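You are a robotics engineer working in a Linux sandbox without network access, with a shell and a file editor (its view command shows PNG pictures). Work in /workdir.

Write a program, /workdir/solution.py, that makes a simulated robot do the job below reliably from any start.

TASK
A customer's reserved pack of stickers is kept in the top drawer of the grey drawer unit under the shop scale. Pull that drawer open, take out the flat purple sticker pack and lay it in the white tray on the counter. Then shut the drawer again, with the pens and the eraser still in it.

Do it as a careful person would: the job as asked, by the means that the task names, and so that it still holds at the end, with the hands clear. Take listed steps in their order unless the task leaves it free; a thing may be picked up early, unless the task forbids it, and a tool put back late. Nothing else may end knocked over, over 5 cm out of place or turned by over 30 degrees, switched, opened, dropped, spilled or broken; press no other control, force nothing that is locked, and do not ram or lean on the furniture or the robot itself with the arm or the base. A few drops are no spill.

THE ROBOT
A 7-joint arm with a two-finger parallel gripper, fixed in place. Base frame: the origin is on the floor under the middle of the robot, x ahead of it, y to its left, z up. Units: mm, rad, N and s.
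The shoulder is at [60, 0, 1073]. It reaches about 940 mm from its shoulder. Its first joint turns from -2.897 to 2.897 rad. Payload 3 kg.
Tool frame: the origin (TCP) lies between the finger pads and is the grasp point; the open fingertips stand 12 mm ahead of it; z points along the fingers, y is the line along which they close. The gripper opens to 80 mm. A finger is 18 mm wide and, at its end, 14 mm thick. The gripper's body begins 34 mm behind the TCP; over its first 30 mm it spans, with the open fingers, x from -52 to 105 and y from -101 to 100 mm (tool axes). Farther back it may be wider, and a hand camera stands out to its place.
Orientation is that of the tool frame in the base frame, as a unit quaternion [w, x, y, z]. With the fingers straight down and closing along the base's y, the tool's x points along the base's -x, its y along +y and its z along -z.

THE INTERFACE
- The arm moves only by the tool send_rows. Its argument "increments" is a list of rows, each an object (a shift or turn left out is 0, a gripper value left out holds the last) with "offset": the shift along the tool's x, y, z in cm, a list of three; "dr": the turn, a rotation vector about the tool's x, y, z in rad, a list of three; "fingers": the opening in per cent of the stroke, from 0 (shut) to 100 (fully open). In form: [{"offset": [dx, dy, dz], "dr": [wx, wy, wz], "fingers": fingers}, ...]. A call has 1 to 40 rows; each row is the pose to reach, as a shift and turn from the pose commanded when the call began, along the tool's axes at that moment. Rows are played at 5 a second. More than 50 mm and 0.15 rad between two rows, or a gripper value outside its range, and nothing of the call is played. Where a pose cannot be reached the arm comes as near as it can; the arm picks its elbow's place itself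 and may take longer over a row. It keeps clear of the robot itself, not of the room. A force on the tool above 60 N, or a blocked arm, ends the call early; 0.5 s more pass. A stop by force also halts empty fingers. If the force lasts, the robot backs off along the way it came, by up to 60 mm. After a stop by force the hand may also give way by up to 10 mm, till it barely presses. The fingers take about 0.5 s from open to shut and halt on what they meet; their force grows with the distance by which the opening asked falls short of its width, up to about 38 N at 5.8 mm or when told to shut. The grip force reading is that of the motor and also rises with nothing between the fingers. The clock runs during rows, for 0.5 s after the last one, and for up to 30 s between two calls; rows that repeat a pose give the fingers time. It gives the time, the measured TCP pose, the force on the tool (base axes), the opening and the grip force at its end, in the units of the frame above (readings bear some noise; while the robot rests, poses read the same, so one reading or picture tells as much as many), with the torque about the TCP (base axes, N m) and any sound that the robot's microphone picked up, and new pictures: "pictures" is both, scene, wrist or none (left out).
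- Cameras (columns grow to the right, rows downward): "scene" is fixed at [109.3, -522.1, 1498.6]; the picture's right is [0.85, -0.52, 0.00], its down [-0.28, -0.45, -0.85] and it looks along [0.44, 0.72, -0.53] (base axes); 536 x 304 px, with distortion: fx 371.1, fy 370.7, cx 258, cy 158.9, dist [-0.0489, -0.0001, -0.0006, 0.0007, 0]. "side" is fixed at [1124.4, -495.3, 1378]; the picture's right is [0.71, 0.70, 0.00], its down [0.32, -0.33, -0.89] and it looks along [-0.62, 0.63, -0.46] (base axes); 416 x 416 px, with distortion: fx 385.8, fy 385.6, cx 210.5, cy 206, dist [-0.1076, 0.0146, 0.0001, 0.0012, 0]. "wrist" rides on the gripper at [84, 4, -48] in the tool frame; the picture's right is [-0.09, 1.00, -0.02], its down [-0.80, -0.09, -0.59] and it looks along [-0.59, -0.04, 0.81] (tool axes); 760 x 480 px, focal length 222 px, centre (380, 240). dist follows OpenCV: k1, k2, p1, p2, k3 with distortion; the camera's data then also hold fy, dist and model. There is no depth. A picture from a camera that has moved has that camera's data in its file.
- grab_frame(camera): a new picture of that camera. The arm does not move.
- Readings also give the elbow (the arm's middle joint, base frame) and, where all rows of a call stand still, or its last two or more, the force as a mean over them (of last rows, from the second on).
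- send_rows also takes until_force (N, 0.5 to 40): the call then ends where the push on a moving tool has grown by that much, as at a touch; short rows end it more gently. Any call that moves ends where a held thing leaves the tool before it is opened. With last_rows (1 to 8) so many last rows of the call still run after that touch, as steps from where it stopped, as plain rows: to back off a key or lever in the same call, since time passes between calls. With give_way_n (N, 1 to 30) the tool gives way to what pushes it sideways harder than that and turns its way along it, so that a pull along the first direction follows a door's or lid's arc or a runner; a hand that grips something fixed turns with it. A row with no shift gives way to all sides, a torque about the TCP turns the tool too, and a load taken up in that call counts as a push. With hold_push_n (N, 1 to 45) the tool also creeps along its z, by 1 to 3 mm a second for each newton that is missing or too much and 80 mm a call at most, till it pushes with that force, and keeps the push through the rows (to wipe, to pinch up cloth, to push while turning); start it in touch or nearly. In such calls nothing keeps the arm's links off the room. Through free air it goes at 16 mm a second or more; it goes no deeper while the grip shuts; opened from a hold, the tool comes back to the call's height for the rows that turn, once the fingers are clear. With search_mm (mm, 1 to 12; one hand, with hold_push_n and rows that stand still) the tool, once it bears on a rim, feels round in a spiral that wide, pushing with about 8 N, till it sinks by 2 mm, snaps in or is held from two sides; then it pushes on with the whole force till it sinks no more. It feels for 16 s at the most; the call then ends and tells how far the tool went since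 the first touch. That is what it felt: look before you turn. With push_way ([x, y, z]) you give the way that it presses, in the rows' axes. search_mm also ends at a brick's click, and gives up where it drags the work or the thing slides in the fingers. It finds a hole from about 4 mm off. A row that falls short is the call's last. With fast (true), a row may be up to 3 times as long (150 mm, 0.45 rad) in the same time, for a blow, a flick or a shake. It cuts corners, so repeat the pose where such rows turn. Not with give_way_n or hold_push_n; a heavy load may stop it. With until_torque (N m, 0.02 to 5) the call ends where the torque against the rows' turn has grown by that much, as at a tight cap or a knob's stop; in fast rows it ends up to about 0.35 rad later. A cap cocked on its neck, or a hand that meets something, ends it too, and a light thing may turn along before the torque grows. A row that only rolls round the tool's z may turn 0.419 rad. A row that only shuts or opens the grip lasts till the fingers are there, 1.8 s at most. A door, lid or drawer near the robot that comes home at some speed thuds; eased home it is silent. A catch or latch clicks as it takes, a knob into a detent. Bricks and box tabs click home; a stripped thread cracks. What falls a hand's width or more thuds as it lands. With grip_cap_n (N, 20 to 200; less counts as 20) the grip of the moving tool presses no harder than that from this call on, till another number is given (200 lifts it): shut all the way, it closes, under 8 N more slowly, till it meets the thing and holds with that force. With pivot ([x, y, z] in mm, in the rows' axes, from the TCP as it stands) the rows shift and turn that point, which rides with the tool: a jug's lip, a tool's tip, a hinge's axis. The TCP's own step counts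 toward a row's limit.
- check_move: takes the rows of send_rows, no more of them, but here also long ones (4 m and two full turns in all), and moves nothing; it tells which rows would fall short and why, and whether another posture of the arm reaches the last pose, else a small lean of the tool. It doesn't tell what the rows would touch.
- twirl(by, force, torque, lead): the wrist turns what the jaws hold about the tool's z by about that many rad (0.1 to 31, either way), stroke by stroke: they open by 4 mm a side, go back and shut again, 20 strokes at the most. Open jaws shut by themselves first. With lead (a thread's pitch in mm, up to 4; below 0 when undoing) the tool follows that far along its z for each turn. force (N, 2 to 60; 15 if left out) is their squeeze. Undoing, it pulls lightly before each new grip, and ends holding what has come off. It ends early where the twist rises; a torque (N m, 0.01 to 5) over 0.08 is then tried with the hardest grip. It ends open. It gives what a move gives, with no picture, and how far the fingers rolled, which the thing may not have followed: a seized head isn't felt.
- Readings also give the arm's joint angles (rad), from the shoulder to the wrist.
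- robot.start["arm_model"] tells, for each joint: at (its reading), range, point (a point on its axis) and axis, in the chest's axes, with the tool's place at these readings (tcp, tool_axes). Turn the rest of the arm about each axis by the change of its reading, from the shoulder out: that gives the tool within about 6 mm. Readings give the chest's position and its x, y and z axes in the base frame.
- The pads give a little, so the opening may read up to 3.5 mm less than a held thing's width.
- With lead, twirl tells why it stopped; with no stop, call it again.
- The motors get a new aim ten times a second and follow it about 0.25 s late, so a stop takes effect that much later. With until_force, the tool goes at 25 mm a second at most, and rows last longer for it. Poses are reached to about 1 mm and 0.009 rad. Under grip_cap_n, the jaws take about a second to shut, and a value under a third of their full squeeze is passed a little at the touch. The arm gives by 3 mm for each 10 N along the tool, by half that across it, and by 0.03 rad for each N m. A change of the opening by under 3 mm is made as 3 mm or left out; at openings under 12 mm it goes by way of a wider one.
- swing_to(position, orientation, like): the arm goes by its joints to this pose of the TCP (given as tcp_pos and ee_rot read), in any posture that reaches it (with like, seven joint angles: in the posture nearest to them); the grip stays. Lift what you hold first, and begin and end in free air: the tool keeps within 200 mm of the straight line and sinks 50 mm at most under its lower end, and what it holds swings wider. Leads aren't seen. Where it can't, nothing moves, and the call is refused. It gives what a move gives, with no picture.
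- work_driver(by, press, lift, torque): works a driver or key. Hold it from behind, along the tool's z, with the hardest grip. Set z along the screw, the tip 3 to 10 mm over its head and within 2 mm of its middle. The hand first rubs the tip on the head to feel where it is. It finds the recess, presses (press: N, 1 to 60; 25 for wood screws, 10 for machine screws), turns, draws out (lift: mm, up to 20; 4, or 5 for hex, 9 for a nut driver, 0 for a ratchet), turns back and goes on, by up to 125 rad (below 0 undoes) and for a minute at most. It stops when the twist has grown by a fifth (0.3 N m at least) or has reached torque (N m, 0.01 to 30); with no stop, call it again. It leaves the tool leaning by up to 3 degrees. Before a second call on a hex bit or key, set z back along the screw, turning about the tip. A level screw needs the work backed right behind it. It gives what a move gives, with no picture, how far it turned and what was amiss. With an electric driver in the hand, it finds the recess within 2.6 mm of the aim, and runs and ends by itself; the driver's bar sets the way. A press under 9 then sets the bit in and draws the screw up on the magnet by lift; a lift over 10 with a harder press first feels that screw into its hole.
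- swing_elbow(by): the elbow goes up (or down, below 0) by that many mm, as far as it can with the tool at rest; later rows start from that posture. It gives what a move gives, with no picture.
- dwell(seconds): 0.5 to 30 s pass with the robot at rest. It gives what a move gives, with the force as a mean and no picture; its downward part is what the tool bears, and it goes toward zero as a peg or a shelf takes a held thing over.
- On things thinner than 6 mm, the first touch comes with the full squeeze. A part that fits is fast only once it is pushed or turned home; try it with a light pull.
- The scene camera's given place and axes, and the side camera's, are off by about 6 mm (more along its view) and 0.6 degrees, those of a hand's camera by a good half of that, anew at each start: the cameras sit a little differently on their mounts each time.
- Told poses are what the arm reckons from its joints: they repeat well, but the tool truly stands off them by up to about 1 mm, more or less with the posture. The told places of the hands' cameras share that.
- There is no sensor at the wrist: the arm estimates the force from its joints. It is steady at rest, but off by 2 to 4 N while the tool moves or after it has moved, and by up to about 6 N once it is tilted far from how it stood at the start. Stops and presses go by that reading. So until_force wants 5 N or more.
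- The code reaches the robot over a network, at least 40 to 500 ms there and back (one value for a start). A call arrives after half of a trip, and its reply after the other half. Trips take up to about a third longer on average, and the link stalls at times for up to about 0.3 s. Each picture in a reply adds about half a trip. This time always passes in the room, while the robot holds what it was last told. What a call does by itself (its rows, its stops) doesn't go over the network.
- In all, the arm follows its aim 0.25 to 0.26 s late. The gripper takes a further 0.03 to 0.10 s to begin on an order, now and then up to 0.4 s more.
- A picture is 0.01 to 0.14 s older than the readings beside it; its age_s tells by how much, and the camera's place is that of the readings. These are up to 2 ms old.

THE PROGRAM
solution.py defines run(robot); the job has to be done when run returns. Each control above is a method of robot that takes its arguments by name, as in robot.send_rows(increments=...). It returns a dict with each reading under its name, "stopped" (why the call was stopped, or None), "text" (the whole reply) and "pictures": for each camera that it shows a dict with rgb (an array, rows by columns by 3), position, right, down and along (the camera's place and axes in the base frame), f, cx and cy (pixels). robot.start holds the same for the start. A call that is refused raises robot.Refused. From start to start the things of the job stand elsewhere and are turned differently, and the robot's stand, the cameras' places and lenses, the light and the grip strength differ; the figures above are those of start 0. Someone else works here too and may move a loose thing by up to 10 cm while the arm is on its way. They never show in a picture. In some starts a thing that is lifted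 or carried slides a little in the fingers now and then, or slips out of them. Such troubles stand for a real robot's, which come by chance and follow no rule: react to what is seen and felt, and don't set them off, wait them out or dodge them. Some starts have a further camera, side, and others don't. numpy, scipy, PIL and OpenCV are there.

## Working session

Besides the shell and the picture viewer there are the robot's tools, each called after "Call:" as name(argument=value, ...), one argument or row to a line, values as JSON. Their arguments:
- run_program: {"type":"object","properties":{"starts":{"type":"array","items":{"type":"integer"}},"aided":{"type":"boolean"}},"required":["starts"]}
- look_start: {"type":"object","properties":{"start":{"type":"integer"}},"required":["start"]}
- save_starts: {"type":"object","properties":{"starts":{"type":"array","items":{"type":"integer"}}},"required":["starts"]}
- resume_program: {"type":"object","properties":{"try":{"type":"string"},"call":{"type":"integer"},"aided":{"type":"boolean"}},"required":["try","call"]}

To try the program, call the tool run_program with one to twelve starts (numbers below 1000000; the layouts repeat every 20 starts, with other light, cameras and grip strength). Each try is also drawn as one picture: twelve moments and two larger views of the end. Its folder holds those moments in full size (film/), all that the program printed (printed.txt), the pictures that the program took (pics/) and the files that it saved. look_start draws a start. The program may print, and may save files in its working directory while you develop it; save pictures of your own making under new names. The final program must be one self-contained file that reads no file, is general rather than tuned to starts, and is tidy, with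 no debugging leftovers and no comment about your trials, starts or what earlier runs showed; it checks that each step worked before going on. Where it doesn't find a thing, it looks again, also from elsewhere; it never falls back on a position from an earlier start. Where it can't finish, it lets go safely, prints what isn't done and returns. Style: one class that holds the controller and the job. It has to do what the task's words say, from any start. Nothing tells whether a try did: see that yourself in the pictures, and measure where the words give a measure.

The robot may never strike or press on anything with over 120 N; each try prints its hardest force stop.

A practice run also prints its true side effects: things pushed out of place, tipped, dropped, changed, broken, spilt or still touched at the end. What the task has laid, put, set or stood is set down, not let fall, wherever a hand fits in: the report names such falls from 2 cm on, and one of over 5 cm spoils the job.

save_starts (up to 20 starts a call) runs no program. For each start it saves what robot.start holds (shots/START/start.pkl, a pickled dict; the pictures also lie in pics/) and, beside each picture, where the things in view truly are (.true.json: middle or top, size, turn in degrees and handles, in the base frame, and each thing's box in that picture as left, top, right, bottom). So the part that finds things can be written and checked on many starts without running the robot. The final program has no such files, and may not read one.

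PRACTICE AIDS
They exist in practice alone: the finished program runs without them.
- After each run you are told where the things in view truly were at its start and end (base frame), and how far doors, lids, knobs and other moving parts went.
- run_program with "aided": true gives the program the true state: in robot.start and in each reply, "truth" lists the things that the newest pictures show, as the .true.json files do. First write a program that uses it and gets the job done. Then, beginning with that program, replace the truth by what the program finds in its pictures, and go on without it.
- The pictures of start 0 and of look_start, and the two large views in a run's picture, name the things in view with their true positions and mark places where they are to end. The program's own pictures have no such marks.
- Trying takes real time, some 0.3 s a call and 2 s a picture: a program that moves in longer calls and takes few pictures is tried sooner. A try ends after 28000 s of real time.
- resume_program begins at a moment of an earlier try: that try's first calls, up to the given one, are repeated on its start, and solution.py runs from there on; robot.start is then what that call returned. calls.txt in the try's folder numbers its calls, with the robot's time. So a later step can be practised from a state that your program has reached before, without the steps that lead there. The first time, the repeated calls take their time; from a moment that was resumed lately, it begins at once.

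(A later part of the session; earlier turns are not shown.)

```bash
        fingers = np.vstack([grid([-9, 9], [-1, 1], [z]) * (1, self.width / 2 + out, 1)
                             for out, z in ((0, FINGERTIP), (14, FINGERTIP), (0, -10), (26, -20))])
        skin = tcp[:, None] + np.vstack([self.hand, fingers]) @ tool.mT
        body = np.hstack([np.stack([centre for centre, _ in balls], axis=1), skin])
        radius = np.r_[[size for _, size in balls], np.zeros(skin.shape[1])]

        outer = body[:, 4:] - self.shoulder
        column = np.hypot(length(outer[..., :2]), np.maximum(outer[..., 2], 0)) - 80
        trunk = np.minimum(column, length(outer) - 135) - radius[4:]
        stand = box_gap(body, (STAND_PLATE, ROBOT_FOOT, CAMERA_MAST)) - radius
        if self.home is None:
            room = body[..., 2] - (HANDLE_HEIGHTS[-1] + 150)
        else:
            goods = [((-700, -1600, 0), (-60, 1600, 220)), ((-700, -1600, 0), (-390, 1600, 540))]
            room = box_gap(self.to_unit(body), self.furniture(self.opening) + goods)
        return np.minimum(trunk.min(axis=1), stand.min(axis=1)), (room - radius).min(axis=1)

    def climb(self, score, best, spread, rounds=12, tries=150):
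        """Improve a guess by ever smaller random steps; gives it and its score."""
        for number in range(rounds):
            guesses = best + self.random.normal(size=(tries, len(best))) * spread * 0.75 ** number
            guesses[0] = best
            scores = score(guesses)
            best = guesses[scores.argmax()]
        return best, scores.max()

    def route(self, goal):
        """Postures that lead to the goal clear of everything, or None."""
        ends = np.array([self.joints, goal])
        need = min(35.0, np.min(self.arm_gaps(ends)) - 4)
        share = np.linspace(0, 1, 15)[1:, None]

        def corners(vias):
            vias = np.clip(vias.reshape(-1, 2, 7), self.joint_low + 0.08, self.joint_high - 0.08)
            both = np.broadcast_to(ends, vias.shape)
            return np.hstack([both[:, :1], vias, both[:, 1:]])

        def shortfall(vias):
            path = corners(vias)
            dense = path[:, :-1, None] + np.diff(path, axis=1)[:, :, None] * share
            gap = np.minimum(*self.arm_gaps(dense.reshape(-1, 7)))
            return np.maximum(need - gap, 0).reshape(len(path), -1)

        def merit(vias):
            way = length(np.diff(corners(vias), axis=1) * (2, 2, 2, 2, 1, 1, 0.5)).sum(axis=1)
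            return -way - 0.2 * shortfall(vias).sum(axis=1)

        vias = np.linspace(*ends, 4)[1:3].ravel()
        if not shortfall(vias).any():
            return [goal]
        for spread in (0.25, 0.4, 0.6):
            vias, _ = self.climb(merit, vias, spread, rounds=6, tries=30)
            if shortfall(vias).max() < 2:
                return list(corners(vias)[0, 1:])
        return None

    # ------------------------------------------------------------------ moving

    def read(self, reply):
        """Keep a reply's readings; tells whether the call was stopped early."""
        self.tcp = np.array(reply["tcp_pos"])
        self.tool = Rotation.from_quat(np.roll(reply["ee_rot"], -1)).as_matrix()
        self.joints = np.array(reply["joint angles"])
        self.width = reply["width"]
        return bool(reply["stopped"])

    def follow(self, poses, width=None, **options):
        """Play poses as rows; tells whether a call was stopped early."""
        grip = {} if width is None else {"fingers": width / 0.8}
        for first in range(0, len(poses), 40):
            rows = [{"offset": ((tcp - self.tcp) @ self.tool / 10).tolist(),
                     "dr": rotvec(self.tool.T @ tool).tolist(), **grip}
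                    for tcp, tool in poses[first:first + 40]]
            if self.read(self.robot.send_rows(increments=rows, **options)):
                return True
        return False

    def glide(self, tcp, tool=None, step=5.0, **options):
        """Move in a straight line; tells whether the move was stopped early."""
        turn = rotvec((self.tool if tool is None else tool) @ self.tool.T)
        count = int(max(length(tcp - self.tcp) / step, length(turn) / 0.1)) + 1
        return self.follow([(self.tcp + (tcp - self.tcp) * part, rotation(turn * part) @ self.tool)
                            for part in np.arange(1, count + 1) / count], **options)

    def set_fingers(self, width, **options):
        self.follow([(self.tcp, self.tool)] * 3, width, **options)

    def swing(self, goal):
        """Go straight in joint space, in pieces short enough for the tool to keep its line."""
        tcps, tools, _, _ = self.forward(np.linspace(self.joints, goal, 9))
        bow = length(tcps - np.linspace(tcps[0], tcps[-1], 9)).max()
        if bow > 80 or tcps[:, 2].min() < min(tcps[0, 2], tcps[-1, 2]) - 20:
            return self.swing((self.joints + goal) / 2) and self.swing(goal)
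        orientation = np.roll(Rotation.from_matrix(tools[-1]).as_quat(), 1)
        try:
            stopped = self.read(self.robot.swing_to(
                position=tcps[-1].tolist(), orientation=orientation.tolist(), like=goal.tolist()))
        except self.robot.Refused:
            return False
        if stopped:
            raise RuntimeError("the arm met something on its way")
        return length(self.tcp - tcps[-1]) < 8 and np.abs(self.joints - goal).max() < 0.5

    def travel(self, postures):
        """Go through free air to the first of the postures that can be reached."""
        if len(postures):
            for goal in postures[np.minimum(*self.arm_gaps(postures)) > 8][:4]:
                route = self.route(goal)
                if route and all(self.swing(corner) for corner in route):
                    return True
        return False

    def rise_to(self, height):
        """Lift the tool to a height, drawing it in where the arm is stretched."""
        if self.tcp[2] < height - 2:
            span = (self.tcp - self.shoulder) * (1, 1, 0)
            inward = span * min(0.0, 740 / length(span) - 1)
            self.glide(np.r_[self.tcp[:2], height] + inward, step=20)

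    # ------------------------------------------------------------------ seeing

    def snap(self):
        """A hand-camera picture as layers of logarithms, blank where the hand hides the room."""
        shot = dict(self.robot.grab_frame(camera="wrist")["pictures"]["wrist"])
        shot.update(tcp=self.tcp, tool=self.tool,
                    axes=np.array([shot["right"], shot["down"], shot["along"]]))
        rgb = shot["rgb"].astype(np.float32)
        shot["light"] = np.log(cv2.GaussianBlur(rgb.mean(axis=2), (0, 0), 0.8) + 8)
        if self.width > 75:
            self.calibrate(shot)
        red, green, blue = np.log(cv2.GaussianBlur(rgb, (0, 0), 1.2) + 5).transpose(2, 0, 1)
        shot["purple"] = blue - (red + green) / 2
        shot["red"] = red - green
        disc = cv2.getStructuringElement(cv2.MORPH_ELLIPSE, (11, 11))
        shot["glint"] = cv2.morphologyEx(shot["light"], cv2.MORPH_TOPHAT, disc)

        rays = self.rays(shot, np.dstack(np.indices(rgb.shape[:2])[::-1])) @ self.tool
        beside = self.lens + rays * self.lens[0] / np.maximum(-rays[..., :1], 1e-3)
        outside = np.abs(beside[..., 1]) - self.width / 2
        hidden = (beside[..., 2] < -25) | (
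            (beside[..., 2] < 19) & (outside > -8) & (outside < 32 - 0.6 * beside[..., 2]))
        if self.holding == "pack":
            below = self.lens + rays * (5 - self.lens[2]) / np.maximum(rays[..., 2:], 1e-3)
            hidden |= np.abs(below[..., 1]) < PACK_HALF[1] + 10
        for layer in ("light", "purple", "red", "glint"):
            shot[layer][hidden] = np.nan
        return shot

    def calibrate(self, shot):
        """Correct the camera's place on the hand by where it sees the open finger pads."""
        ys, zs = np.arange(-64, 64.1, 0.25), np.arange(-6, 20.1, 0.25)
        face = self.tcp + grid([PAD_FACE], ys, zs) @ self.tool.T
        view = self.sample(shot, "light", face.reshape(len(ys), len(zs), 3))
        seam = self.width / 2 + PAD_DEPTH
        across = np.gradient(view[:, np.abs(zs - 1) < 3].mean(axis=1))
        left, right = [ys[np.argmax(side * across * (np.abs(ys - side * seam) < 8))]
                       for side in (-1, 1)]
        on_pads = (np.abs(ys - left - 4) < 2) | (np.abs(ys - right + 4) < 2)
        end = zs[np.argmax(np.gradient(view[on_pads].mean(axis=0)) * (zs > 1))]
        seen = np.array([PAD_FACE, (left + right) / 2, end])
        lens = (PAD_FACE, 0, PAD_END) - (seen - self.lens) * 2 * seam / (right - left)
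        if length(lens - self.lens) < 14:
            self.lens_readings.append(lens)
            self.lens = np.median(self.lens_readings, axis=0)

    def eye(self, shot):
        return shot["tcp"] + shot["tool"] @ self.lens

    @staticmethod
    def rays(shot, pixels):
        flat = (pixels - (shot["cx"], shot["cy"])) / shot["f"]
        return flat @ shot["axes"][:2] + shot["axes"][2]

    def sample(self, shot, layer, points):
        """A layer's values at rows of points in the room; NaN where they are out of sight."""
        view = ((points - self.eye(shot)) @ shot["axes"].T).astype(np.float32)
        scale = shot["f"] / np.maximum(view[..., 2], 1)
        return cv2.remap(shot[layer], view[..., 0] * scale + shot["cx"],
                         view[..., 1] * scale + shot["cy"], cv2.INTER_LINEAR,
                         borderMode=cv2.BORDER_CONSTANT, borderValue=np.nan)

    def match(self, shots, pattern, spots, least=0.7):
        """How well a pattern fits at each spot, up to 1; least is the share to be in sight."""
        layer, high, low, contrast = pattern

        def mean(values):
            count = np.isfinite(values).sum(axis=1)
            return np.nansum(values, axis=1) / np.maximum(count, 1), count / values.shape[1]

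        scores = np.zeros(len(spots))
        for first in range(0, len(spots), 8000):
            part = slice(first, first + 8000)
            points = laid_out(spots[part], np.vstack([high, low]))
            for shot in shots:
                values = self.sample(shot, layer, points)
                ground, _ = mean(values[:, len(high):])
                values = np.clip((values - ground[:, None]) / contrast, 0, 1)
                (on, seen_on), (off, seen_off) = map(mean, np.hsplit(values, [len(high)]))
                scores[part] += (on - off) * np.minimum(np.minimum(seen_on, seen_off) / least, 1)
        return scores / len(shots)

    def fit(self, shots, pattern, spot, spread, least=0.7):
        """The spot nearby where a pattern fits best, and its score."""
        return self.climb(lambda spots: self.match(shots, pattern, spots, least), spot, spread)

    def search(self, shots, rough, fine, spots, spread, count=3):
        """The best few separate fits of a pattern among many spots, the best first."""
        scores = self.match(shots, rough, spots)
        found = []
        for _ in range(count):
            spot = spots[scores.argmax()]
            scores[length(spots[:, :3] - spot[:3]) < 40] = -1
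            found.append(self.fit(shots, fine, spot, spread))
        return sorted(found, key=lambda pair: -pair[1])

    def look(self, eye, target, heading):
        """A list of one picture of the target from the eye's place; empty if out of reach."""
        sight = target - eye
        tool = downward(heading, np.arctan2(sight @ level(heading), -sight[2]) - 0.42)
        reached = self.travel(self.postures(eye - tool @ self.lens, tool))
        return [self.snap()] if reached else []

    def look_down(self, target, height, aside=0.0):
        """Look at a target from above, or from as near to that as the arm gets."""
        span = (target - self.shoulder) * (1, 1, 0)
        bearing = heading_of(span) + aside
        eye = self.shoulder + level(bearing) * np.clip(length(span) - 50, 340, 600)
        return self.look(np.r_[eye[:2], target[2] + height], target, bearing)

    # ------------------------------------------------------------------ finding the things

    def glints(self, shot):
        """Spots of handle bars that would explain the bright streaks of a picture."""
        mask = cv2.dilate((shot["glint"] > 0.22).astype(np.uint8), np.ones((3, 3)))
        eye, spots = self.eye(shot), [np.empty((0, 4))]
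        for contour in cv2.findContours(mask, cv2.RETR_LIST, cv2.CHAIN_APPROX_NONE)[0]:
            pixels = contour[:, 0] * 1.0
            if len(pixels) < 40:
                continue
            middle = pixels.mean(axis=0)
            way = np.linalg.svd(pixels - middle, full_matrices=False)[2][0]
            run = (pixels - middle) @ way
            rays = self.rays(shot, middle + np.outer([run.min(), run.max()], way))
            if rays[:, 2].max() < -0.1:
                ends = eye + rays / rays[:, 2:] * (HANDLE_HEIGHTS - eye[2])[:, None, None]
                bar = ends[:, 1] - ends[:, 0]
                spots.append(np.c_[ends.mean(axis=1), heading_of(bar)][abs(length(bar) - 190) < 80])
        return np.vstack(spots)

    def handles_below(self, shots, top):
        """The two clearest bars under a handle: how far each is set back, and its score."""
        out = np.cross(level(top[3]), UP)
        steps = grid(ticks(-16, 220, 3), ticks(110, 470, 3))
        spots = top - np.c_[steps[:, :1] * out + steps[:, 1:] * UP, np.zeros(len(steps))]
        scores = self.match(shots, BAR, spots)
        first = scores.argmax()
        apart = np.abs(steps - steps[first])
        second = np.where((apart[:, 0] < 20) & (apart[:, 1] > 90), scores, -1).argmax()
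        return steps[[first, second], 0], scores[[first, second]]

    def top_handle(self, shots):
        """The spot of the uppermost of a stack of handles, or None."""
        seeds = np.vstack([self.glints(shot) for shot in shots])
        seeds = seeds[length(seeds[:, :3] - self.shoulder) < 1100]
        if not len(seeds):
            return None
        best, best_score = None, 0.0
        for spot, score in self.search(shots, BAR, BAR, seeds, (10, 10, 8, 0.04), count=4):
            if np.cross(level(spot[3]), UP) @ (self.shoulder - spot[:3]) < 0:
                spot[3] += np.pi
            if score > 0.35:
                below = self.handles_below(shots, spot)[1]
                if below.mean() > 0.2 and score + below.sum() > best_score:
                    best, best_score = spot, score + below.sum()
        return best

    def place_unit(self, shots, handle):
        """Set the unit frame by the top handle and by the shut drawers below it."""
        side = level(handle[3])
        self.axes = np.array([np.cross(side, UP), side, UP])
        self.opening = max(0.0, self.handles_below(shots, handle)[0].mean())
        self.home = handle[:3] - self.axes[0] * self.opening

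    def find_unit(self):
        """Look round for the stack of drawer handles, then measure the top one from close by."""
        self.rise_to(self.shoulder[2] + 120)
        first = heading_of(self.tcp - self.shoulder)
        sense = -1 if first > 0 else 1
        shots, handle = [], None
        for number, turn in enumerate((0, 0.5, 1.0, 1.5, 2.0, -0.5, -1.0, -1.5, 0.25, 0.75, -0.25)):
            bearing = first + sense * turn
            eye = self.shoulder + level(bearing) * 330 + UP * (150 if number % 2 else 280)
            shots += self.look(eye, eye + level(bearing) * 300 - UP * 480, bearing)
            if len(shots) >= 3:
                handle = self.top_handle(shots[-3:])
                if handle is not None:
                    break
        else:
            raise RuntimeError("the drawer unit was not found")
        self.place_unit(shots[-3:], handle)

        away = -np.sign(self.to_unit(self.shoulder)[1])
        close = []
        for out, aside, up in ((100, 0, 330), (170, 40, 240), (220, 20, 150), (140, 90, 300),
                               (200, -70, 200), (190, 130, 170)):
            eye = self.from_unit([self.opening + out, away * aside, up])
            close += self.look(eye, handle[:3] - 40 * UP, heading_of(-self.axes[0]))
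            if len(close) >= 3:
                spot = self.top_handle(close)
                if spot is not None:
                    self.place_unit(close, spot)
                    return shots
        raise RuntimeError("the top handle was not seen from close by")

    def update_opening(self, shots, spread):
        """Read off the handle how far the drawer stands out; tells whether it was seen."""
        openings = ticks(max(self.opening - spread, -10), self.opening + spread, 1)
        spots = np.c_[self.from_unit(grid(openings, [0], [3])),
                      np.full(len(openings), heading_of(self.axes[1]))]
        scores = self.match(shots, BAR, spots)
        seen = scores.max() > 0.35
        if seen and abs(openings[scores.argmax()] - self.opening) > 6:
            self.opening = openings[scores.argmax()]
        return seen

    def spots_over(self, outs, sides, height, step, turns):
        """Spots all over a level patch of the unit frame that the arm could get near."""
        places = grid(ticks(*outs, step), ticks(*sides, step), [height], np.arange(turns))
        spots = np.c_[self.from_unit(places[:, :3]), places[:, 3] * np.pi / turns]
        return spots[length(spots[:, :3] - self.shoulder) < 1100]

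    def tray_in(self, shots):
        """Likely spots of the tray on the counter, the best first."""
        spots = self.spots_over((-400, -30), (-1100, 1100), COUNTER_TOP + TRAY_RIM, 18, 18)
        found = [self.search([shot], TRAY_ROUGH, TRAY, spots, (10, 10, 0, 0.08), 2)[0]
                 for shot in shots]
        return [spot for spot, score in sorted(found, key=lambda pair: -pair[1]) if score > 0.3]

    def refit_tray(self, shots, guess, least=0.7):
        """Find the tray within a hand's width of a guess; tells whether it is there."""
        if not shots:
            return False
        spots = guess + grid(ticks(-130, 130, 13), ticks(-130, 130, 13), [0], ticks(-1.5, 1.6, 0.1))
        spot, score = self.search(shots, TRAY_ROUGH, TRAY, spots, (8, 8, 0, 0.05))[0]
        if score > 0.5:
            self.tray = spot
        return score > 0.5

    def find_tray(self, shots):
        """Pick the tray out of the pictures at hand, or of new ones, and confirm it from above."""
        near = self.to_unit(self.shoulder)[1]
        for aside in (None, 0, -300, 300):
            if aside is not None:
                shots = self.look_down(self.from_unit([-150, near + aside, COUNTER_TOP]), 400)
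            for guess in self.tray_in(shots)[:2]:
                if self.refit_tray(self.look_down(guess[:3], 320), guess):
                    return
        raise RuntimeError("the tray was not found")

    def pack_in(self, shots, spots):
        """The pack's spot among the given ones, heading to its thin header card, or None."""
        if not shots or not len(spots):
            return None
        spot, score = self.search(shots, PACK_ROUGH, PACK, spots, (5, 5, 0, 0.07))[0]
        if score < 0.45:
            return None
        ends = np.array([spot, spot + (0, 0, 0, np.pi)])
        ink = self.sample(shots[-1], "purple", laid_out(ends, grid(ticks(40, 70, 2), ticks(-20, 20, 2))))
        spot = ends[np.argmin(np.nan_to_num(ink, nan=-1).max(axis=1))]
        return spot - np.r_[4 * level(spot[3]), 0]

    def drawer_spots(self):
        return self.spots_over((max(self.opening - 520, -160), self.opening + BOX_FRONT - 25),
                               (25 - BOX_HALF, BOX_HALF - 25), BOX_FLOOR + PACK_THICK / 2, 10, 18)

    def counter_spots(self):
        return self.spots_over((-400, 10), (-1100, 1100), COUNTER_TOP + PACK_THICK / 2 + 3, 12, 18)

    def pack_near(self, shots, guess):
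        """The pack's spot within a hand's width of a guess, or None."""
        spots = guess + grid(ticks(-130, 130, 10), ticks(-130, 130, 10), [0], ticks(-1.5, 1.5, 0.15))
        return self.pack_in(shots, spots)

    def find_pack(self):
        """Look for the pack in the drawer and on the counter, from several sides if need be."""
        for aside in (0.0, -0.25, 0.25):
            middle = self.from_unit([(self.opening + BOX_FRONT) / 2, 0, BOX_FLOOR])
            shots = self.look_down(middle, 380, aside)
            if shots:
                self.update_opening(shots, 60)
            spot = self.pack_in(shots, self.drawer_spots())
            edge = self.from_unit([-60, 0, COUNTER_TOP])
            for target in ((edge + self.tray[:3]) / 2, self.tray[:3]):
                if spot is None:
                    spot = self.pack_in(self.look_down(target, 320, aside), self.counter_spots())
            if spot is not None:
                return spot
        return None

    # ------------------------------------------------------------------ the drawer

    def holds(self, part):
        """Poses for holding the shut drawer by its "handle" or by the top of its "panel"."""
        out = self.axes[0]
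        if part == "panel":
            return [(self.from_unit([(PANEL_OUT + PANEL_IN) / 2, side, PANEL_TOP - 6]),
                     downward(heading_of(sense * out)))
                    for side in (0, 160, -160) for sense in (-1, 1)]
        z = -out * np.cos(0.24) - UP * np.sin(0.24)
        tool = np.column_stack([-self.axes[1], np.cross(self.axes[1], z), z])
        return [(self.from_unit([0, side, 0]) + 2 * z, tool) for side in (0, 52, -52)]

    def free_travel(self):
        """How far the drawer can come out before it nears the robot's stand."""
        plate = self.to_unit(box_edges(*STAND_PLATE, step=5))
        ahead = plate[np.abs(plate[:, 1]) < PANEL_HALF + 22, 0]
        return min(FULL_PULL, ahead.min(initial=np.inf) - PANEL_OUT - 25)

    def plan_slide(self, part, goal):
        """The hold that takes the drawer nearest to the goal: (opening reached, pose, postures)."""
        best = (self.opening, None, None)
        best_merit = -np.inf
        for tcp, tool in self.holds(part):
            back = -STAND_OFF * tool[:, 2]
            starts = self.postures(tcp + self.axes[0] * self.opening + back, tool)
            if not len(starts):
                continue

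            def bend(joints, place):
                joints, reached = self.inverse(place, tool, joints, steps=6)
                ease = np.minimum(self.slack(joints).min(axis=1), self.arm_gaps(joints)[0] / 200)
                return joints, np.where(reached & (joints[:, 3] > 0.7), ease, 0)

            joints, ease = bend(starts, tcp + self.axes[0] * self.opening + back)
            reached, comfort = np.full(len(starts), self.opening), np.zeros(len(starts))
            for opening in ticks(self.opening, goal, 15):
                joints, ease_here = bend(joints, tcp + self.axes[0] * opening)
                ease = np.minimum(ease, ease_here)
                leaving = np.minimum(ease, bend(joints, tcp + self.axes[0] * opening + back)[1])
                reached[leaving > 0.1] = opening
                comfort[leaving > 0.1] = leaving[leaving > 0.1]
            merit = (-np.abs(reached - goal) + 60 * np.minimum(comfort, 0.4)
                     - 20 * np.abs(starts[:, 2]) - 60 * (starts[:, 5] < 0.1))
            first = merit.argmax()
            if comfort[first] > 0 and merit[first] > best_merit + 3:
                order = np.argsort(-merit)
                best = (reached[first], (tcp, tool), starts[order[reached[order] == reached[first]]])
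                best_merit = merit[first]
        return best

    def take_hold(self, part, pose, postures):
        """Close the fingers on the handle or the panel; tells whether it is between them."""
        tcp, tool = pose
        self.set_fingers(50)
        if not self.travel(postures):
            raise RuntimeError(f"the drawer's {part} is out of reach")
        self.holding = "drawer"
        self.glide(tcp + self.axes[0] * self.opening, tool, until_force=10)
        self.set_fingers(0, grip_cap_n=200, give_way_n=4)
        thickness = BAR_THICK if part == "handle" else PANEL_OUT - PANEL_IN
        return abs(self.width - thickness) < 4

    def shift_drawer(self, goal, force):
        """Slide the held drawer along its runners; tells whether it was stopped on the way."""
        stopped = False
        for opening in ticks(self.opening, goal, 190)[1:]:
            before = self.tcp
            stopped = self.glide(self.tcp + self.axes[0] * (opening - self.opening),
                                 until_force=force, give_way_n=8)
            self.opening += (self.tcp - before) @ self.axes[0]
            if stopped:
                break
        return stopped

    def let_go(self):
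        """Free the hand of whatever it holds and back it off; a pack is set down first."""
        if self.holding == "drawer":
            self.set_fingers(50)
            self.glide(self.tcp - STAND_OFF * self.tool[:, 2], step=10)
        elif self.holding == "pack":
            if self.has_pack():
                self.glide(np.r_[self.tcp[:2], self.home[2] + BOX_FLOOR], until_force=6)
            self.set_fingers(80)
            self.lift_clear()
        self.holding = None

    def recheck_drawer(self):
        """Look where the drawer stands after the hand has missed or lost it."""
        self.set_fingers(80)
        for aside in (0.0, -0.2, 0.2):
            shots = self.look_down(self.from_unit([self.opening + 40, 0, 0]), 380, aside)
            if shots and self.update_opening(shots, 300):
                return
        raise RuntimeError("the drawer's handle was lost from sight")

    def slide_drawer(self, part, goal):
        """Slide the drawer towards an opening, as far as the arm can take it by that part."""
        for _ in range(3):
            reach, pose, postures = self.plan_slide(part, goal)
            if pose is None or (abs(reach - self.opening) < 10 and reach != goal):
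                return False
            held = self.take_hold(part, pose, postures)
            if held:
                if part == "handle":
                    self.home[2] += self.tcp[2] - pose[0][2]
                grip, start = self.width, self.tcp
                self.shift_drawer(max(reach, min(20.0, self.opening)), 40)
                if reach == 0:
                    self.push_home()
                held = abs(self.width - grip) < 3
                if held and reach > 0:
                    self.align_unit(self.tcp - start)
            self.let_go()
            if held:
                return True
            self.recheck_drawer()
        raise RuntimeError(f"the fingers did not keep hold of the drawer's {part}")

    def align_unit(self, stroke):
        """Turn the unit frame to the way that the runners have led the hand."""
        if stroke @ self.axes[0] > 200:
            out = level(heading_of(stroke))
            self.axes = np.array([out, np.cross(UP, out), UP])

    def push_home(self):
        """Ease the held drawer against its stop, more firmly if it sticks short of it."""
        for force in (12, 22, 35):
            if self.shift_drawer(min(self.opening, 0) - 25, force) and self.opening < 10:
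                return
        raise RuntimeError("the drawer did not go home")

    def open_drawer(self):
        self.slide_drawer("handle", self.free_travel())
        if self.opening < 170:
            raise RuntimeError("the drawer did not come out far enough")

    def open_further(self):
        """Draw the drawer out by its panel, where the handle comes too near the robot."""
        goal = self.free_travel()
        return goal > self.opening + 15 and self.slide_drawer("panel", goal)

    def shut_drawer(self):
        for _ in range(3):
            if self.opening > 230 and self.plan_slide("handle", 0.0)[0] > 0:
                self.slide_drawer("panel", 200.0)
            self.slide_drawer("handle", 0.0)
            self.recheck_drawer()
            if self.opening < 10:
                return
        raise RuntimeError("the drawer still stands open")

    # ------------------------------------------------------------------ the pack

    def has_pack(self):
        return abs(self.width - 2 * PACK_HALF[1] + 1) < 7

    def in_drawer(self, point):
        return self.to_unit(point)[2] < COUNTER_UNDER

    def tray_margin(self, spots):
        """How far packs at these spots keep inside the edge of the tray's floor."""
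        corners = seen_from(self.tray, laid_out(spots, grid([-1, 1], [-1, 1]) * PACK_HALF))
        return (TRAY_FLOOR_HALF - np.abs(corners)).min(axis=(1, 2))

    def overhang(self, tcp, heading):
        """How far a hand reaches past the tray and the counter's edge, among the other goods."""
        tips = laid_out(np.c_[tcp, heading], np.array([[-self.lens[0] - 22, 0], [56, 0],
                                                       [0, 101], [0, -101]]))
        past_tray = (np.abs(seen_from(self.tray, tips)) - TRAY_FLOOR_HALF - 8).max(axis=2)
        return np.minimum(past_tray, -70 - self.to_unit(tips)[..., 0]).max(axis=1).clip(0)

    def plan_placing(self, lead, tilt, twist):
        """Where in the tray to lay a pack whose middle is lead ahead of the TCP.

        Gives the TCP's spot and a cost, which is infinite where nothing is in reach.
        """
        places = laid_out(self.tray[None], grid(ticks(-105, 105, 15), ticks(-70, 70, 10)))[0]
        headings = self.tray[3] + np.arange(24) * np.pi / 12
        spots = np.c_[np.repeat(places, len(headings), axis=0), np.tile(headings, len(places))]
        margin = self.tray_margin(spots)
        spots, margin = spots[margin > 4], margin[margin > 4]
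        heading = spots[:, 3]
        tcp = spots[:, :3] - lead * level(heading)
        cost = (60 * np.exp(-margin / 18) + 0.5 * self.overhang(tcp, heading)
                + 1.5 * np.abs(self.twist(tcp, heading) - twist))
        cost[~self.within_reach(tcp, heading, tilt, 45) | (self.to_unit(tcp)[:, 0] > -15)] = np.inf
        return np.r_[tcp[cost.argmin()], heading[cost.argmin()]], cost.min()

    def plan_grasp(self, pack, shots=()):
        """The best grasp across the pack's thick part, as (TCP's spot, lead, tilt), or None."""
        along, flip, tilt = grid(ticks(-48, 24, 8), [0, np.pi], ticks(-0.36, 0.24, 0.12)).T
        heading = pack[3] + flip
        tcp = pack[:3] + np.outer(along, level(pack[3])) + UP * (FINGERTIP - PACK_THICK / 2 + 1)
        lead = -along * np.cos(flip)
        gap = np.minimum.reduce([self.hand_gap(tcp + UP * rise, downward(heading, tilt), self.opening)
                                 for rise in (0, 30, 60, 90)])
        cost = 0.004 * (along + 8) ** 2 + 25 * np.abs(tilt) + 60 * np.exp(-gap.clip(0) / 8)
        if not self.in_drawer(pack[:3]):
            cost += 0.5 * self.overhang(tcp, heading)
        for shot, side in itertools.product(shots, (-1, 1)):
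            beds = laid_out(np.c_[tcp - 6 * UP, heading], grid(ticks(-14, 14, 4), side * ticks(38, 58, 4)))
            for layer in ("light", "red"):
                clutter = np.nan_to_num(np.ptp(self.sample(shot, layer, beds), axis=1))
                cost += 60 * np.clip(clutter - 0.15, 0, 0.4)
        cost[(gap < 5) | ~self.within_reach(tcp, heading, tilt, HOVER)] = np.inf
        best, best_cost = None, np.inf
        for i in np.argsort(cost):
            if cost[i] >= best_cost:
                break
            placing = self.plan_placing(lead[i], tilt[i], self.twist(tcp[i], heading[i]))[1]
            if cost[i] + placing < best_cost:
                best, best_cost = (np.r_[tcp[i], heading[i]], lead[i], tilt[i]), cost[i] + placing
        return best

    def hover_over(self, spot, tilt):
        """Bring the downward hand over a spot, clear of the drawer's walls."""
        tcp, tool = spot[:3] + HOVER * UP, downward(spot[3], tilt)
        if length(tcp - self.tcp) < 30 and length(rotvec(tool @ self.tool.T)) < 0.15:
            self.glide(tcp, tool, until_force=12)
        elif not self.travel(self.postures(tcp, tool)):
            raise RuntimeError("the hand cannot get over the sticker pack")

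    def lift_clear(self):
        """Lift the empty hand straight out of the drawer or the tray."""
        if self.in_drawer(self.tcp):
            self.glide(np.r_[self.tcp[:2], self.home[2] + COUNTER_TOP], until_force=15)
        else:
            self.glide(self.tcp + 35 * UP, step=10)
            self.rise_to(self.home[2] + COUNTER_TOP + HOVER + 25)

    def nudge(self, pack):
        """Slide a pack that the hand cannot straddle towards the open middle of the drawer."""
        way = (self.from_unit([(self.opening + BOX_FRONT) / 2, 0, 0]) - pack[:3]) * (1, 1, 0)
        way *= min(1.0, 45 / length(way))
        along, heading, tilt = grid(ticks(-52, 30, 10), np.arange(24) * np.pi / 12,
                                    ticks(-0.36, 0.24, 0.12)).T
        tcp = pack[:3] + np.outer(along, level(pack[3])) + UP * (FINGERTIP + PACK_THICK / 2)
        gap = np.minimum.reduce([self.hand_gap(tcp + shift, downward(heading, tilt), self.opening)
                                 for shift in (0, 40 * UP, 80 * UP, way, way + 60 * UP)])
        cost = 0.2 * np.abs(along + 10) + 25 * np.abs(tilt) + 60 * np.exp(-gap.clip(0) / 10)
        cost[(gap < 6) | ~self.within_reach(tcp, heading, tilt, HOVER)] = np.inf
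        i = cost.argmin()
        if np.isinf(cost[i]) or not self.in_drawer(pack[:3]) or length(way) < 15:
            raise RuntimeError("no grasp takes the sticker pack from where it lies to the tray")
        self.hover_over(np.r_[tcp[i], heading[i]], tilt[i])
        self.set_fingers(0)
        self.glide(tcp[i] - 6 * UP, until_force=6)
        if abs(self.tcp[2] - tcp[i, 2]) < 5:
            self.glide(self.tcp + way, hold_push_n=6, push_way=(-UP @ self.tool).tolist())
        self.lift_clear()
        self.set_fingers(80)

    def pick(self, pack):
        """Take the pack from where it was seen; gives (lead, tilt), or None to look again."""
        shots = []
        for _ in range(4):
            grasp = self.plan_grasp(pack, shots)
            if grasp is None:
                deep = self.in_drawer(pack[:3]) and self.to_unit(pack[:3])[0] < 130
                if not (deep and self.open_further()):
                    self.nudge(pack)
                self.set_fingers(80)
                return None
            spot, lead, tilt = grasp
            self.hover_over(spot, tilt)
            before, looked = pack, bool(shots)
            shots = [self.snap()]
            pack = self.pack_near(shots, before)
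            if pack is None:
                return None
            if looked and length(pack[:3] - before[:3]) < 5 and np.cos(pack[3] - before[3]) > 0.998:
                break
        else:
            return None

        tcp = spot[:3] + pack[:3] - before[:3]
        self.glide(tcp + 25 * UP, downward(spot[3], tilt), until_force=8)
        touched = self.glide(tcp - 12 * UP, step=2, until_force=5)
        if touched and self.tcp[2] < tcp[2] + 8:
            self.glide(self.tcp + 1.5 * UP)
            self.set_fingers(0, grip_cap_n=22)
            if self.has_pack():
                self.holding = "pack"
                return lead, tilt
            self.set_fingers(80)
        self.lift_clear()
        return None

    def carry(self, places, heading, tilt):
        """Carry the pack through places while turning to a heading; tells if it is still held."""
        corners = np.array([self.tcp, *places])
        run = np.r_[0, np.cumsum(length(np.diff(corners, axis=0)) + 1e-6)]
        start = heading_of(np.cross(self.tool[:, 1], UP))
        bearings = np.unwrap(heading_of(corners - self.shoulder))
        turn = (bearings[-1] - bearings[0]
                + self.twist(corners[-1], heading) - self.twist(self.tcp, start))
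        count = int(max(run[-1] / 18, abs(turn) / 0.085)) + 2
        poses = [(np.array([np.interp(part * run[-1], run, axis) for axis in corners.T]),
                  downward(start + turn * part, tilt))
                 for part in (1 - np.cos(np.arange(1, count + 1) * np.pi / count)) / 2]
        stopped = self.follow(poses)
        if stopped:
            self.read(self.robot.dwell(seconds=0.5))
        if self.has_pack() and length(self.tcp - corners[-1]) > 12:
            raise RuntimeError("the arm was held up while carrying the sticker pack")
        return self.has_pack()

    def place(self, lead, tilt):
        """Carry the held pack low over drawer and counter, and set it down in the tray."""
        height = self.tray[2] + 42
        from_drawer = self.in_drawer(self.tcp)
        self.glide(np.r_[self.tcp[:2], height], step=8)
        if not self.has_pack():
            return
        if self.tcp[2] < height - 8:
            raise RuntimeError("the sticker pack could not be lifted out")
        for attempt in range(3):
            twist = self.twist(self.tcp, heading_of(np.cross(self.tool[:, 1], UP)))
            spot, cost = self.plan_placing(lead, tilt, twist)
            if np.isinf(cost):
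                raise RuntimeError("the tray is out of reach")
            places = [spot[:3]]
            side = self.to_unit(spot[:3])[1]
            if from_drawer and attempt == 0 and abs(side) > BOX_HALF:
                places = [*self.from_unit([[-5, np.sign(side) * (BOX_HALF - 80), 0],
                                           [-60, np.sign(side) * BOX_HALF, 0]]), spot[:3]]
            if not self.carry([np.r_[place[:2], height] for place in places], spot[3], tilt):
                return
            self.snap()
            break
        if self.glide(np.r_[spot[:2], self.tray[2] - TRAY_RIM], step=3, until_force=5):
            self.set_fingers(80)
            self.holding = None
            self.lift_clear()

    def move_pack(self):
        """Get the pack into the tray, taking it up again until it is seen to lie there."""
        pack = None
        for _ in range(10):
            if pack is None:
                pack = self.find_pack()
            if pack is None:
                if self.open_further():
                    continue
                raise RuntimeError("the sticker pack was not found")
            grip = self.pick(pack)
            pack = None
            if grip is None:
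                continue
            self.place(*grip)
            self.let_go()
            shots = self.look_down(self.tray[:3], 320)
            self.refit_tray(shots, self.tray)
            pack = self.pack_in(shots, self.counter_spots())
            if pack is not None and self.tray_margin(pack[None])[0] > -3:
                return
        raise RuntimeError("the sticker pack kept getting away")

    # ------------------------------------------------------------------ the job

    def survey(self):
        self.set_fingers(80)
        self.find_tray(self.find_unit())

    def attempt(self, step, what):
        """Run a step; where it fails, let go and say so."""
        try:
            step()
            return True
        except (RuntimeError, self.robot.Refused) as trouble:
            print(f"Not done: {what} ({trouble}).")
            self.let_go()
            return False

    def run(self):
        if self.attempt(self.survey, "the whole job"):
            if self.attempt(self.open_drawer, "opening the drawer and moving the sticker pack"):
                self.set_fingers(80)
                self.attempt(self.move_pack, "laying the sticker pack in the tray")
            self.attempt(self.shut_drawer, "shutting the drawer")


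def run(robot):
    StickerJob(robot).run()
E
cat > off.py <<'E'
# offline harness: replay stored pictures through the perception code
import pickle,numpy as np,time
from core import *
from geo import frame
np.set_printoptions(precision=2,suppress=True,linewidth=200)
class Fake:
    class Refused(Exception):pass
    def __init__(s,start): s.start=start
    def grab_frame(s,camera): return {'pictures':{'wrist':s.pic}}
def job(i):
    return StickerJob(Fake(pickle.load(open(f'shots/{i}/start.pkl','rb'))))
def shot(j,c):
    j.robot.pic=c;j.tcp=c['p'];j.tool=c['R'];j.width=c['width'];j.holding=c.get('holding');return j.snap()
E
cat > t1.py <<'E'
from off import *
for i in(1,4,5,7,9,10):
    j=job(i);l0=j.lens.copy();S={c['tag']:c for c in pickle.load(open(f'runs/004_start{i}/shots.pkl','rb'))}
    sh={k:shot(j,S[k]) for k in S}
    print(i,'lens',j.lens-l0,np.std(j.lens_readings,axis=0))
    h,h0,a,s=frame(S['s0']['truth']);t=time.time()
    sv=[sh[k] for k in('s0','s1','s2')]
    sp=j.top_handle(sv)
    if sp is None:print('  none');continue
    j.place_unit(sv,sp)
    print('  handle',np.array([a,s,UP])@(sp[:3]-h),np.degrees(j.axes[0]@s),j.match(sv,BAR,sp[None]),j.handles_below(sv,sp),(h-h0)@a,'%.1fs'%(time.time()-t))
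    t=time.time();g=j.tray_in(sv);T=S['s0']['truth']['weighing tray'];c=np.array(T.get('top',T.get('centre')))
    print('  tray',[(x[:2]-c[:2]).round() for x in g],j.refit_tray([sh['t0']],g[0]),j.tray[:3]-c,(np.degrees(j.tray[3])-T['yaw']+90)%180-90,j.match([sh['t0']],TRAY,j.tray[None]),'%.1fs'%(time.time()-t))
    if i==10:continue
    j.opening=S['d0']['truth']['top supply unit drawer']['now'];j.home=h0;P=S['d0']['truth']['sticker pack']
    for k in('d0','d1'):
        t=time.time();p=j.pack_in([sh[k]],j.drawer_spots());print('  pack',seen_from(np.r_[P['centre'],np.radians(P['yaw']+90)],p[:3]),(np.degrees(p[3])-P['yaw']+90)%360-180,j.match([sh[k]],PACK,p[None]+np.r_[4*level(p[3]),0]),'%.1fs'%(time.time()-t))
    j.opening+=20;print('  open',j.update_opening([sh['d0']],60),j.opening-S['d0']['truth']['top supply unit drawer']['now'])
E
python t1.py
```

```text
1 lens [-0.1  -1.63  0.44] [0.21 0.26 1.31]
  handle [-3.2   2.8  -1.76] 0.26938777698550403 [0.79] (array([91.54, 91.54]), array([0.69, 0.62])) 88.80000000000004 0.2s
  tray [array([ 1., -4.]), array([681., -85.]), array([688., -87.])] True [-15.53   7.87  14.24] -0.29197790108665345 [0.53] 0.4s
  pack [0.13 0.24] 1.9237677342539428 [0.62] 0.1s
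  pack [1.3  1.21] 1.8293924989600896 [0.71] 0.1s
  open True 0.0
4 lens [-7.79 -1.47  2.66] [0.11 0.19 0.17]
  handle [8.44 0.02 8.85] 0.06837515274337003 [0.77] (array([76.61, 76.61]), array([0.76, 0.74])) 83.9 0.2s
  tray [array([ -9., -21.]), array([-191.,  175.]), array([ 46., -35.])] True [-12.62   0.66  23.85] 0.40213286026096284 [0.67] 0.4s
  pack [2.74 3.01] 1.208449321332779 [0.69] 0.1s
  pack [2.35 1.1 ] 1.3765659352690989 [0.74] 0.1s
  open True 3.0
5 lens [ 0.69 -0.69 -1.96] [0.13 0.27 0.69]
  handle [ 6.1  -5.4   8.98] -0.02254448454063813 [0.68] (array([52.71, 52.71]), array([0.57, 0.53])) 54.79999999999997 0.2sTraceback (most recent call last):
  File "/workdir/t1.py", line 13, in <module>
    print('  tray',[(x[:2]-c[:2]).round() for x in g],j.refit_tray([sh['t0']],g[0]),j.tray[:3]-c,(np.degrees(j.tray[3])-T['yaw']+90)%180-90,j.match([sh['t0']],TRAY,j.tray[None]),'%.1fs'%(time.time()-t))
                                                                                    ~~~~~~^^^^
TypeError: 'NoneType' object is not subscriptable
```

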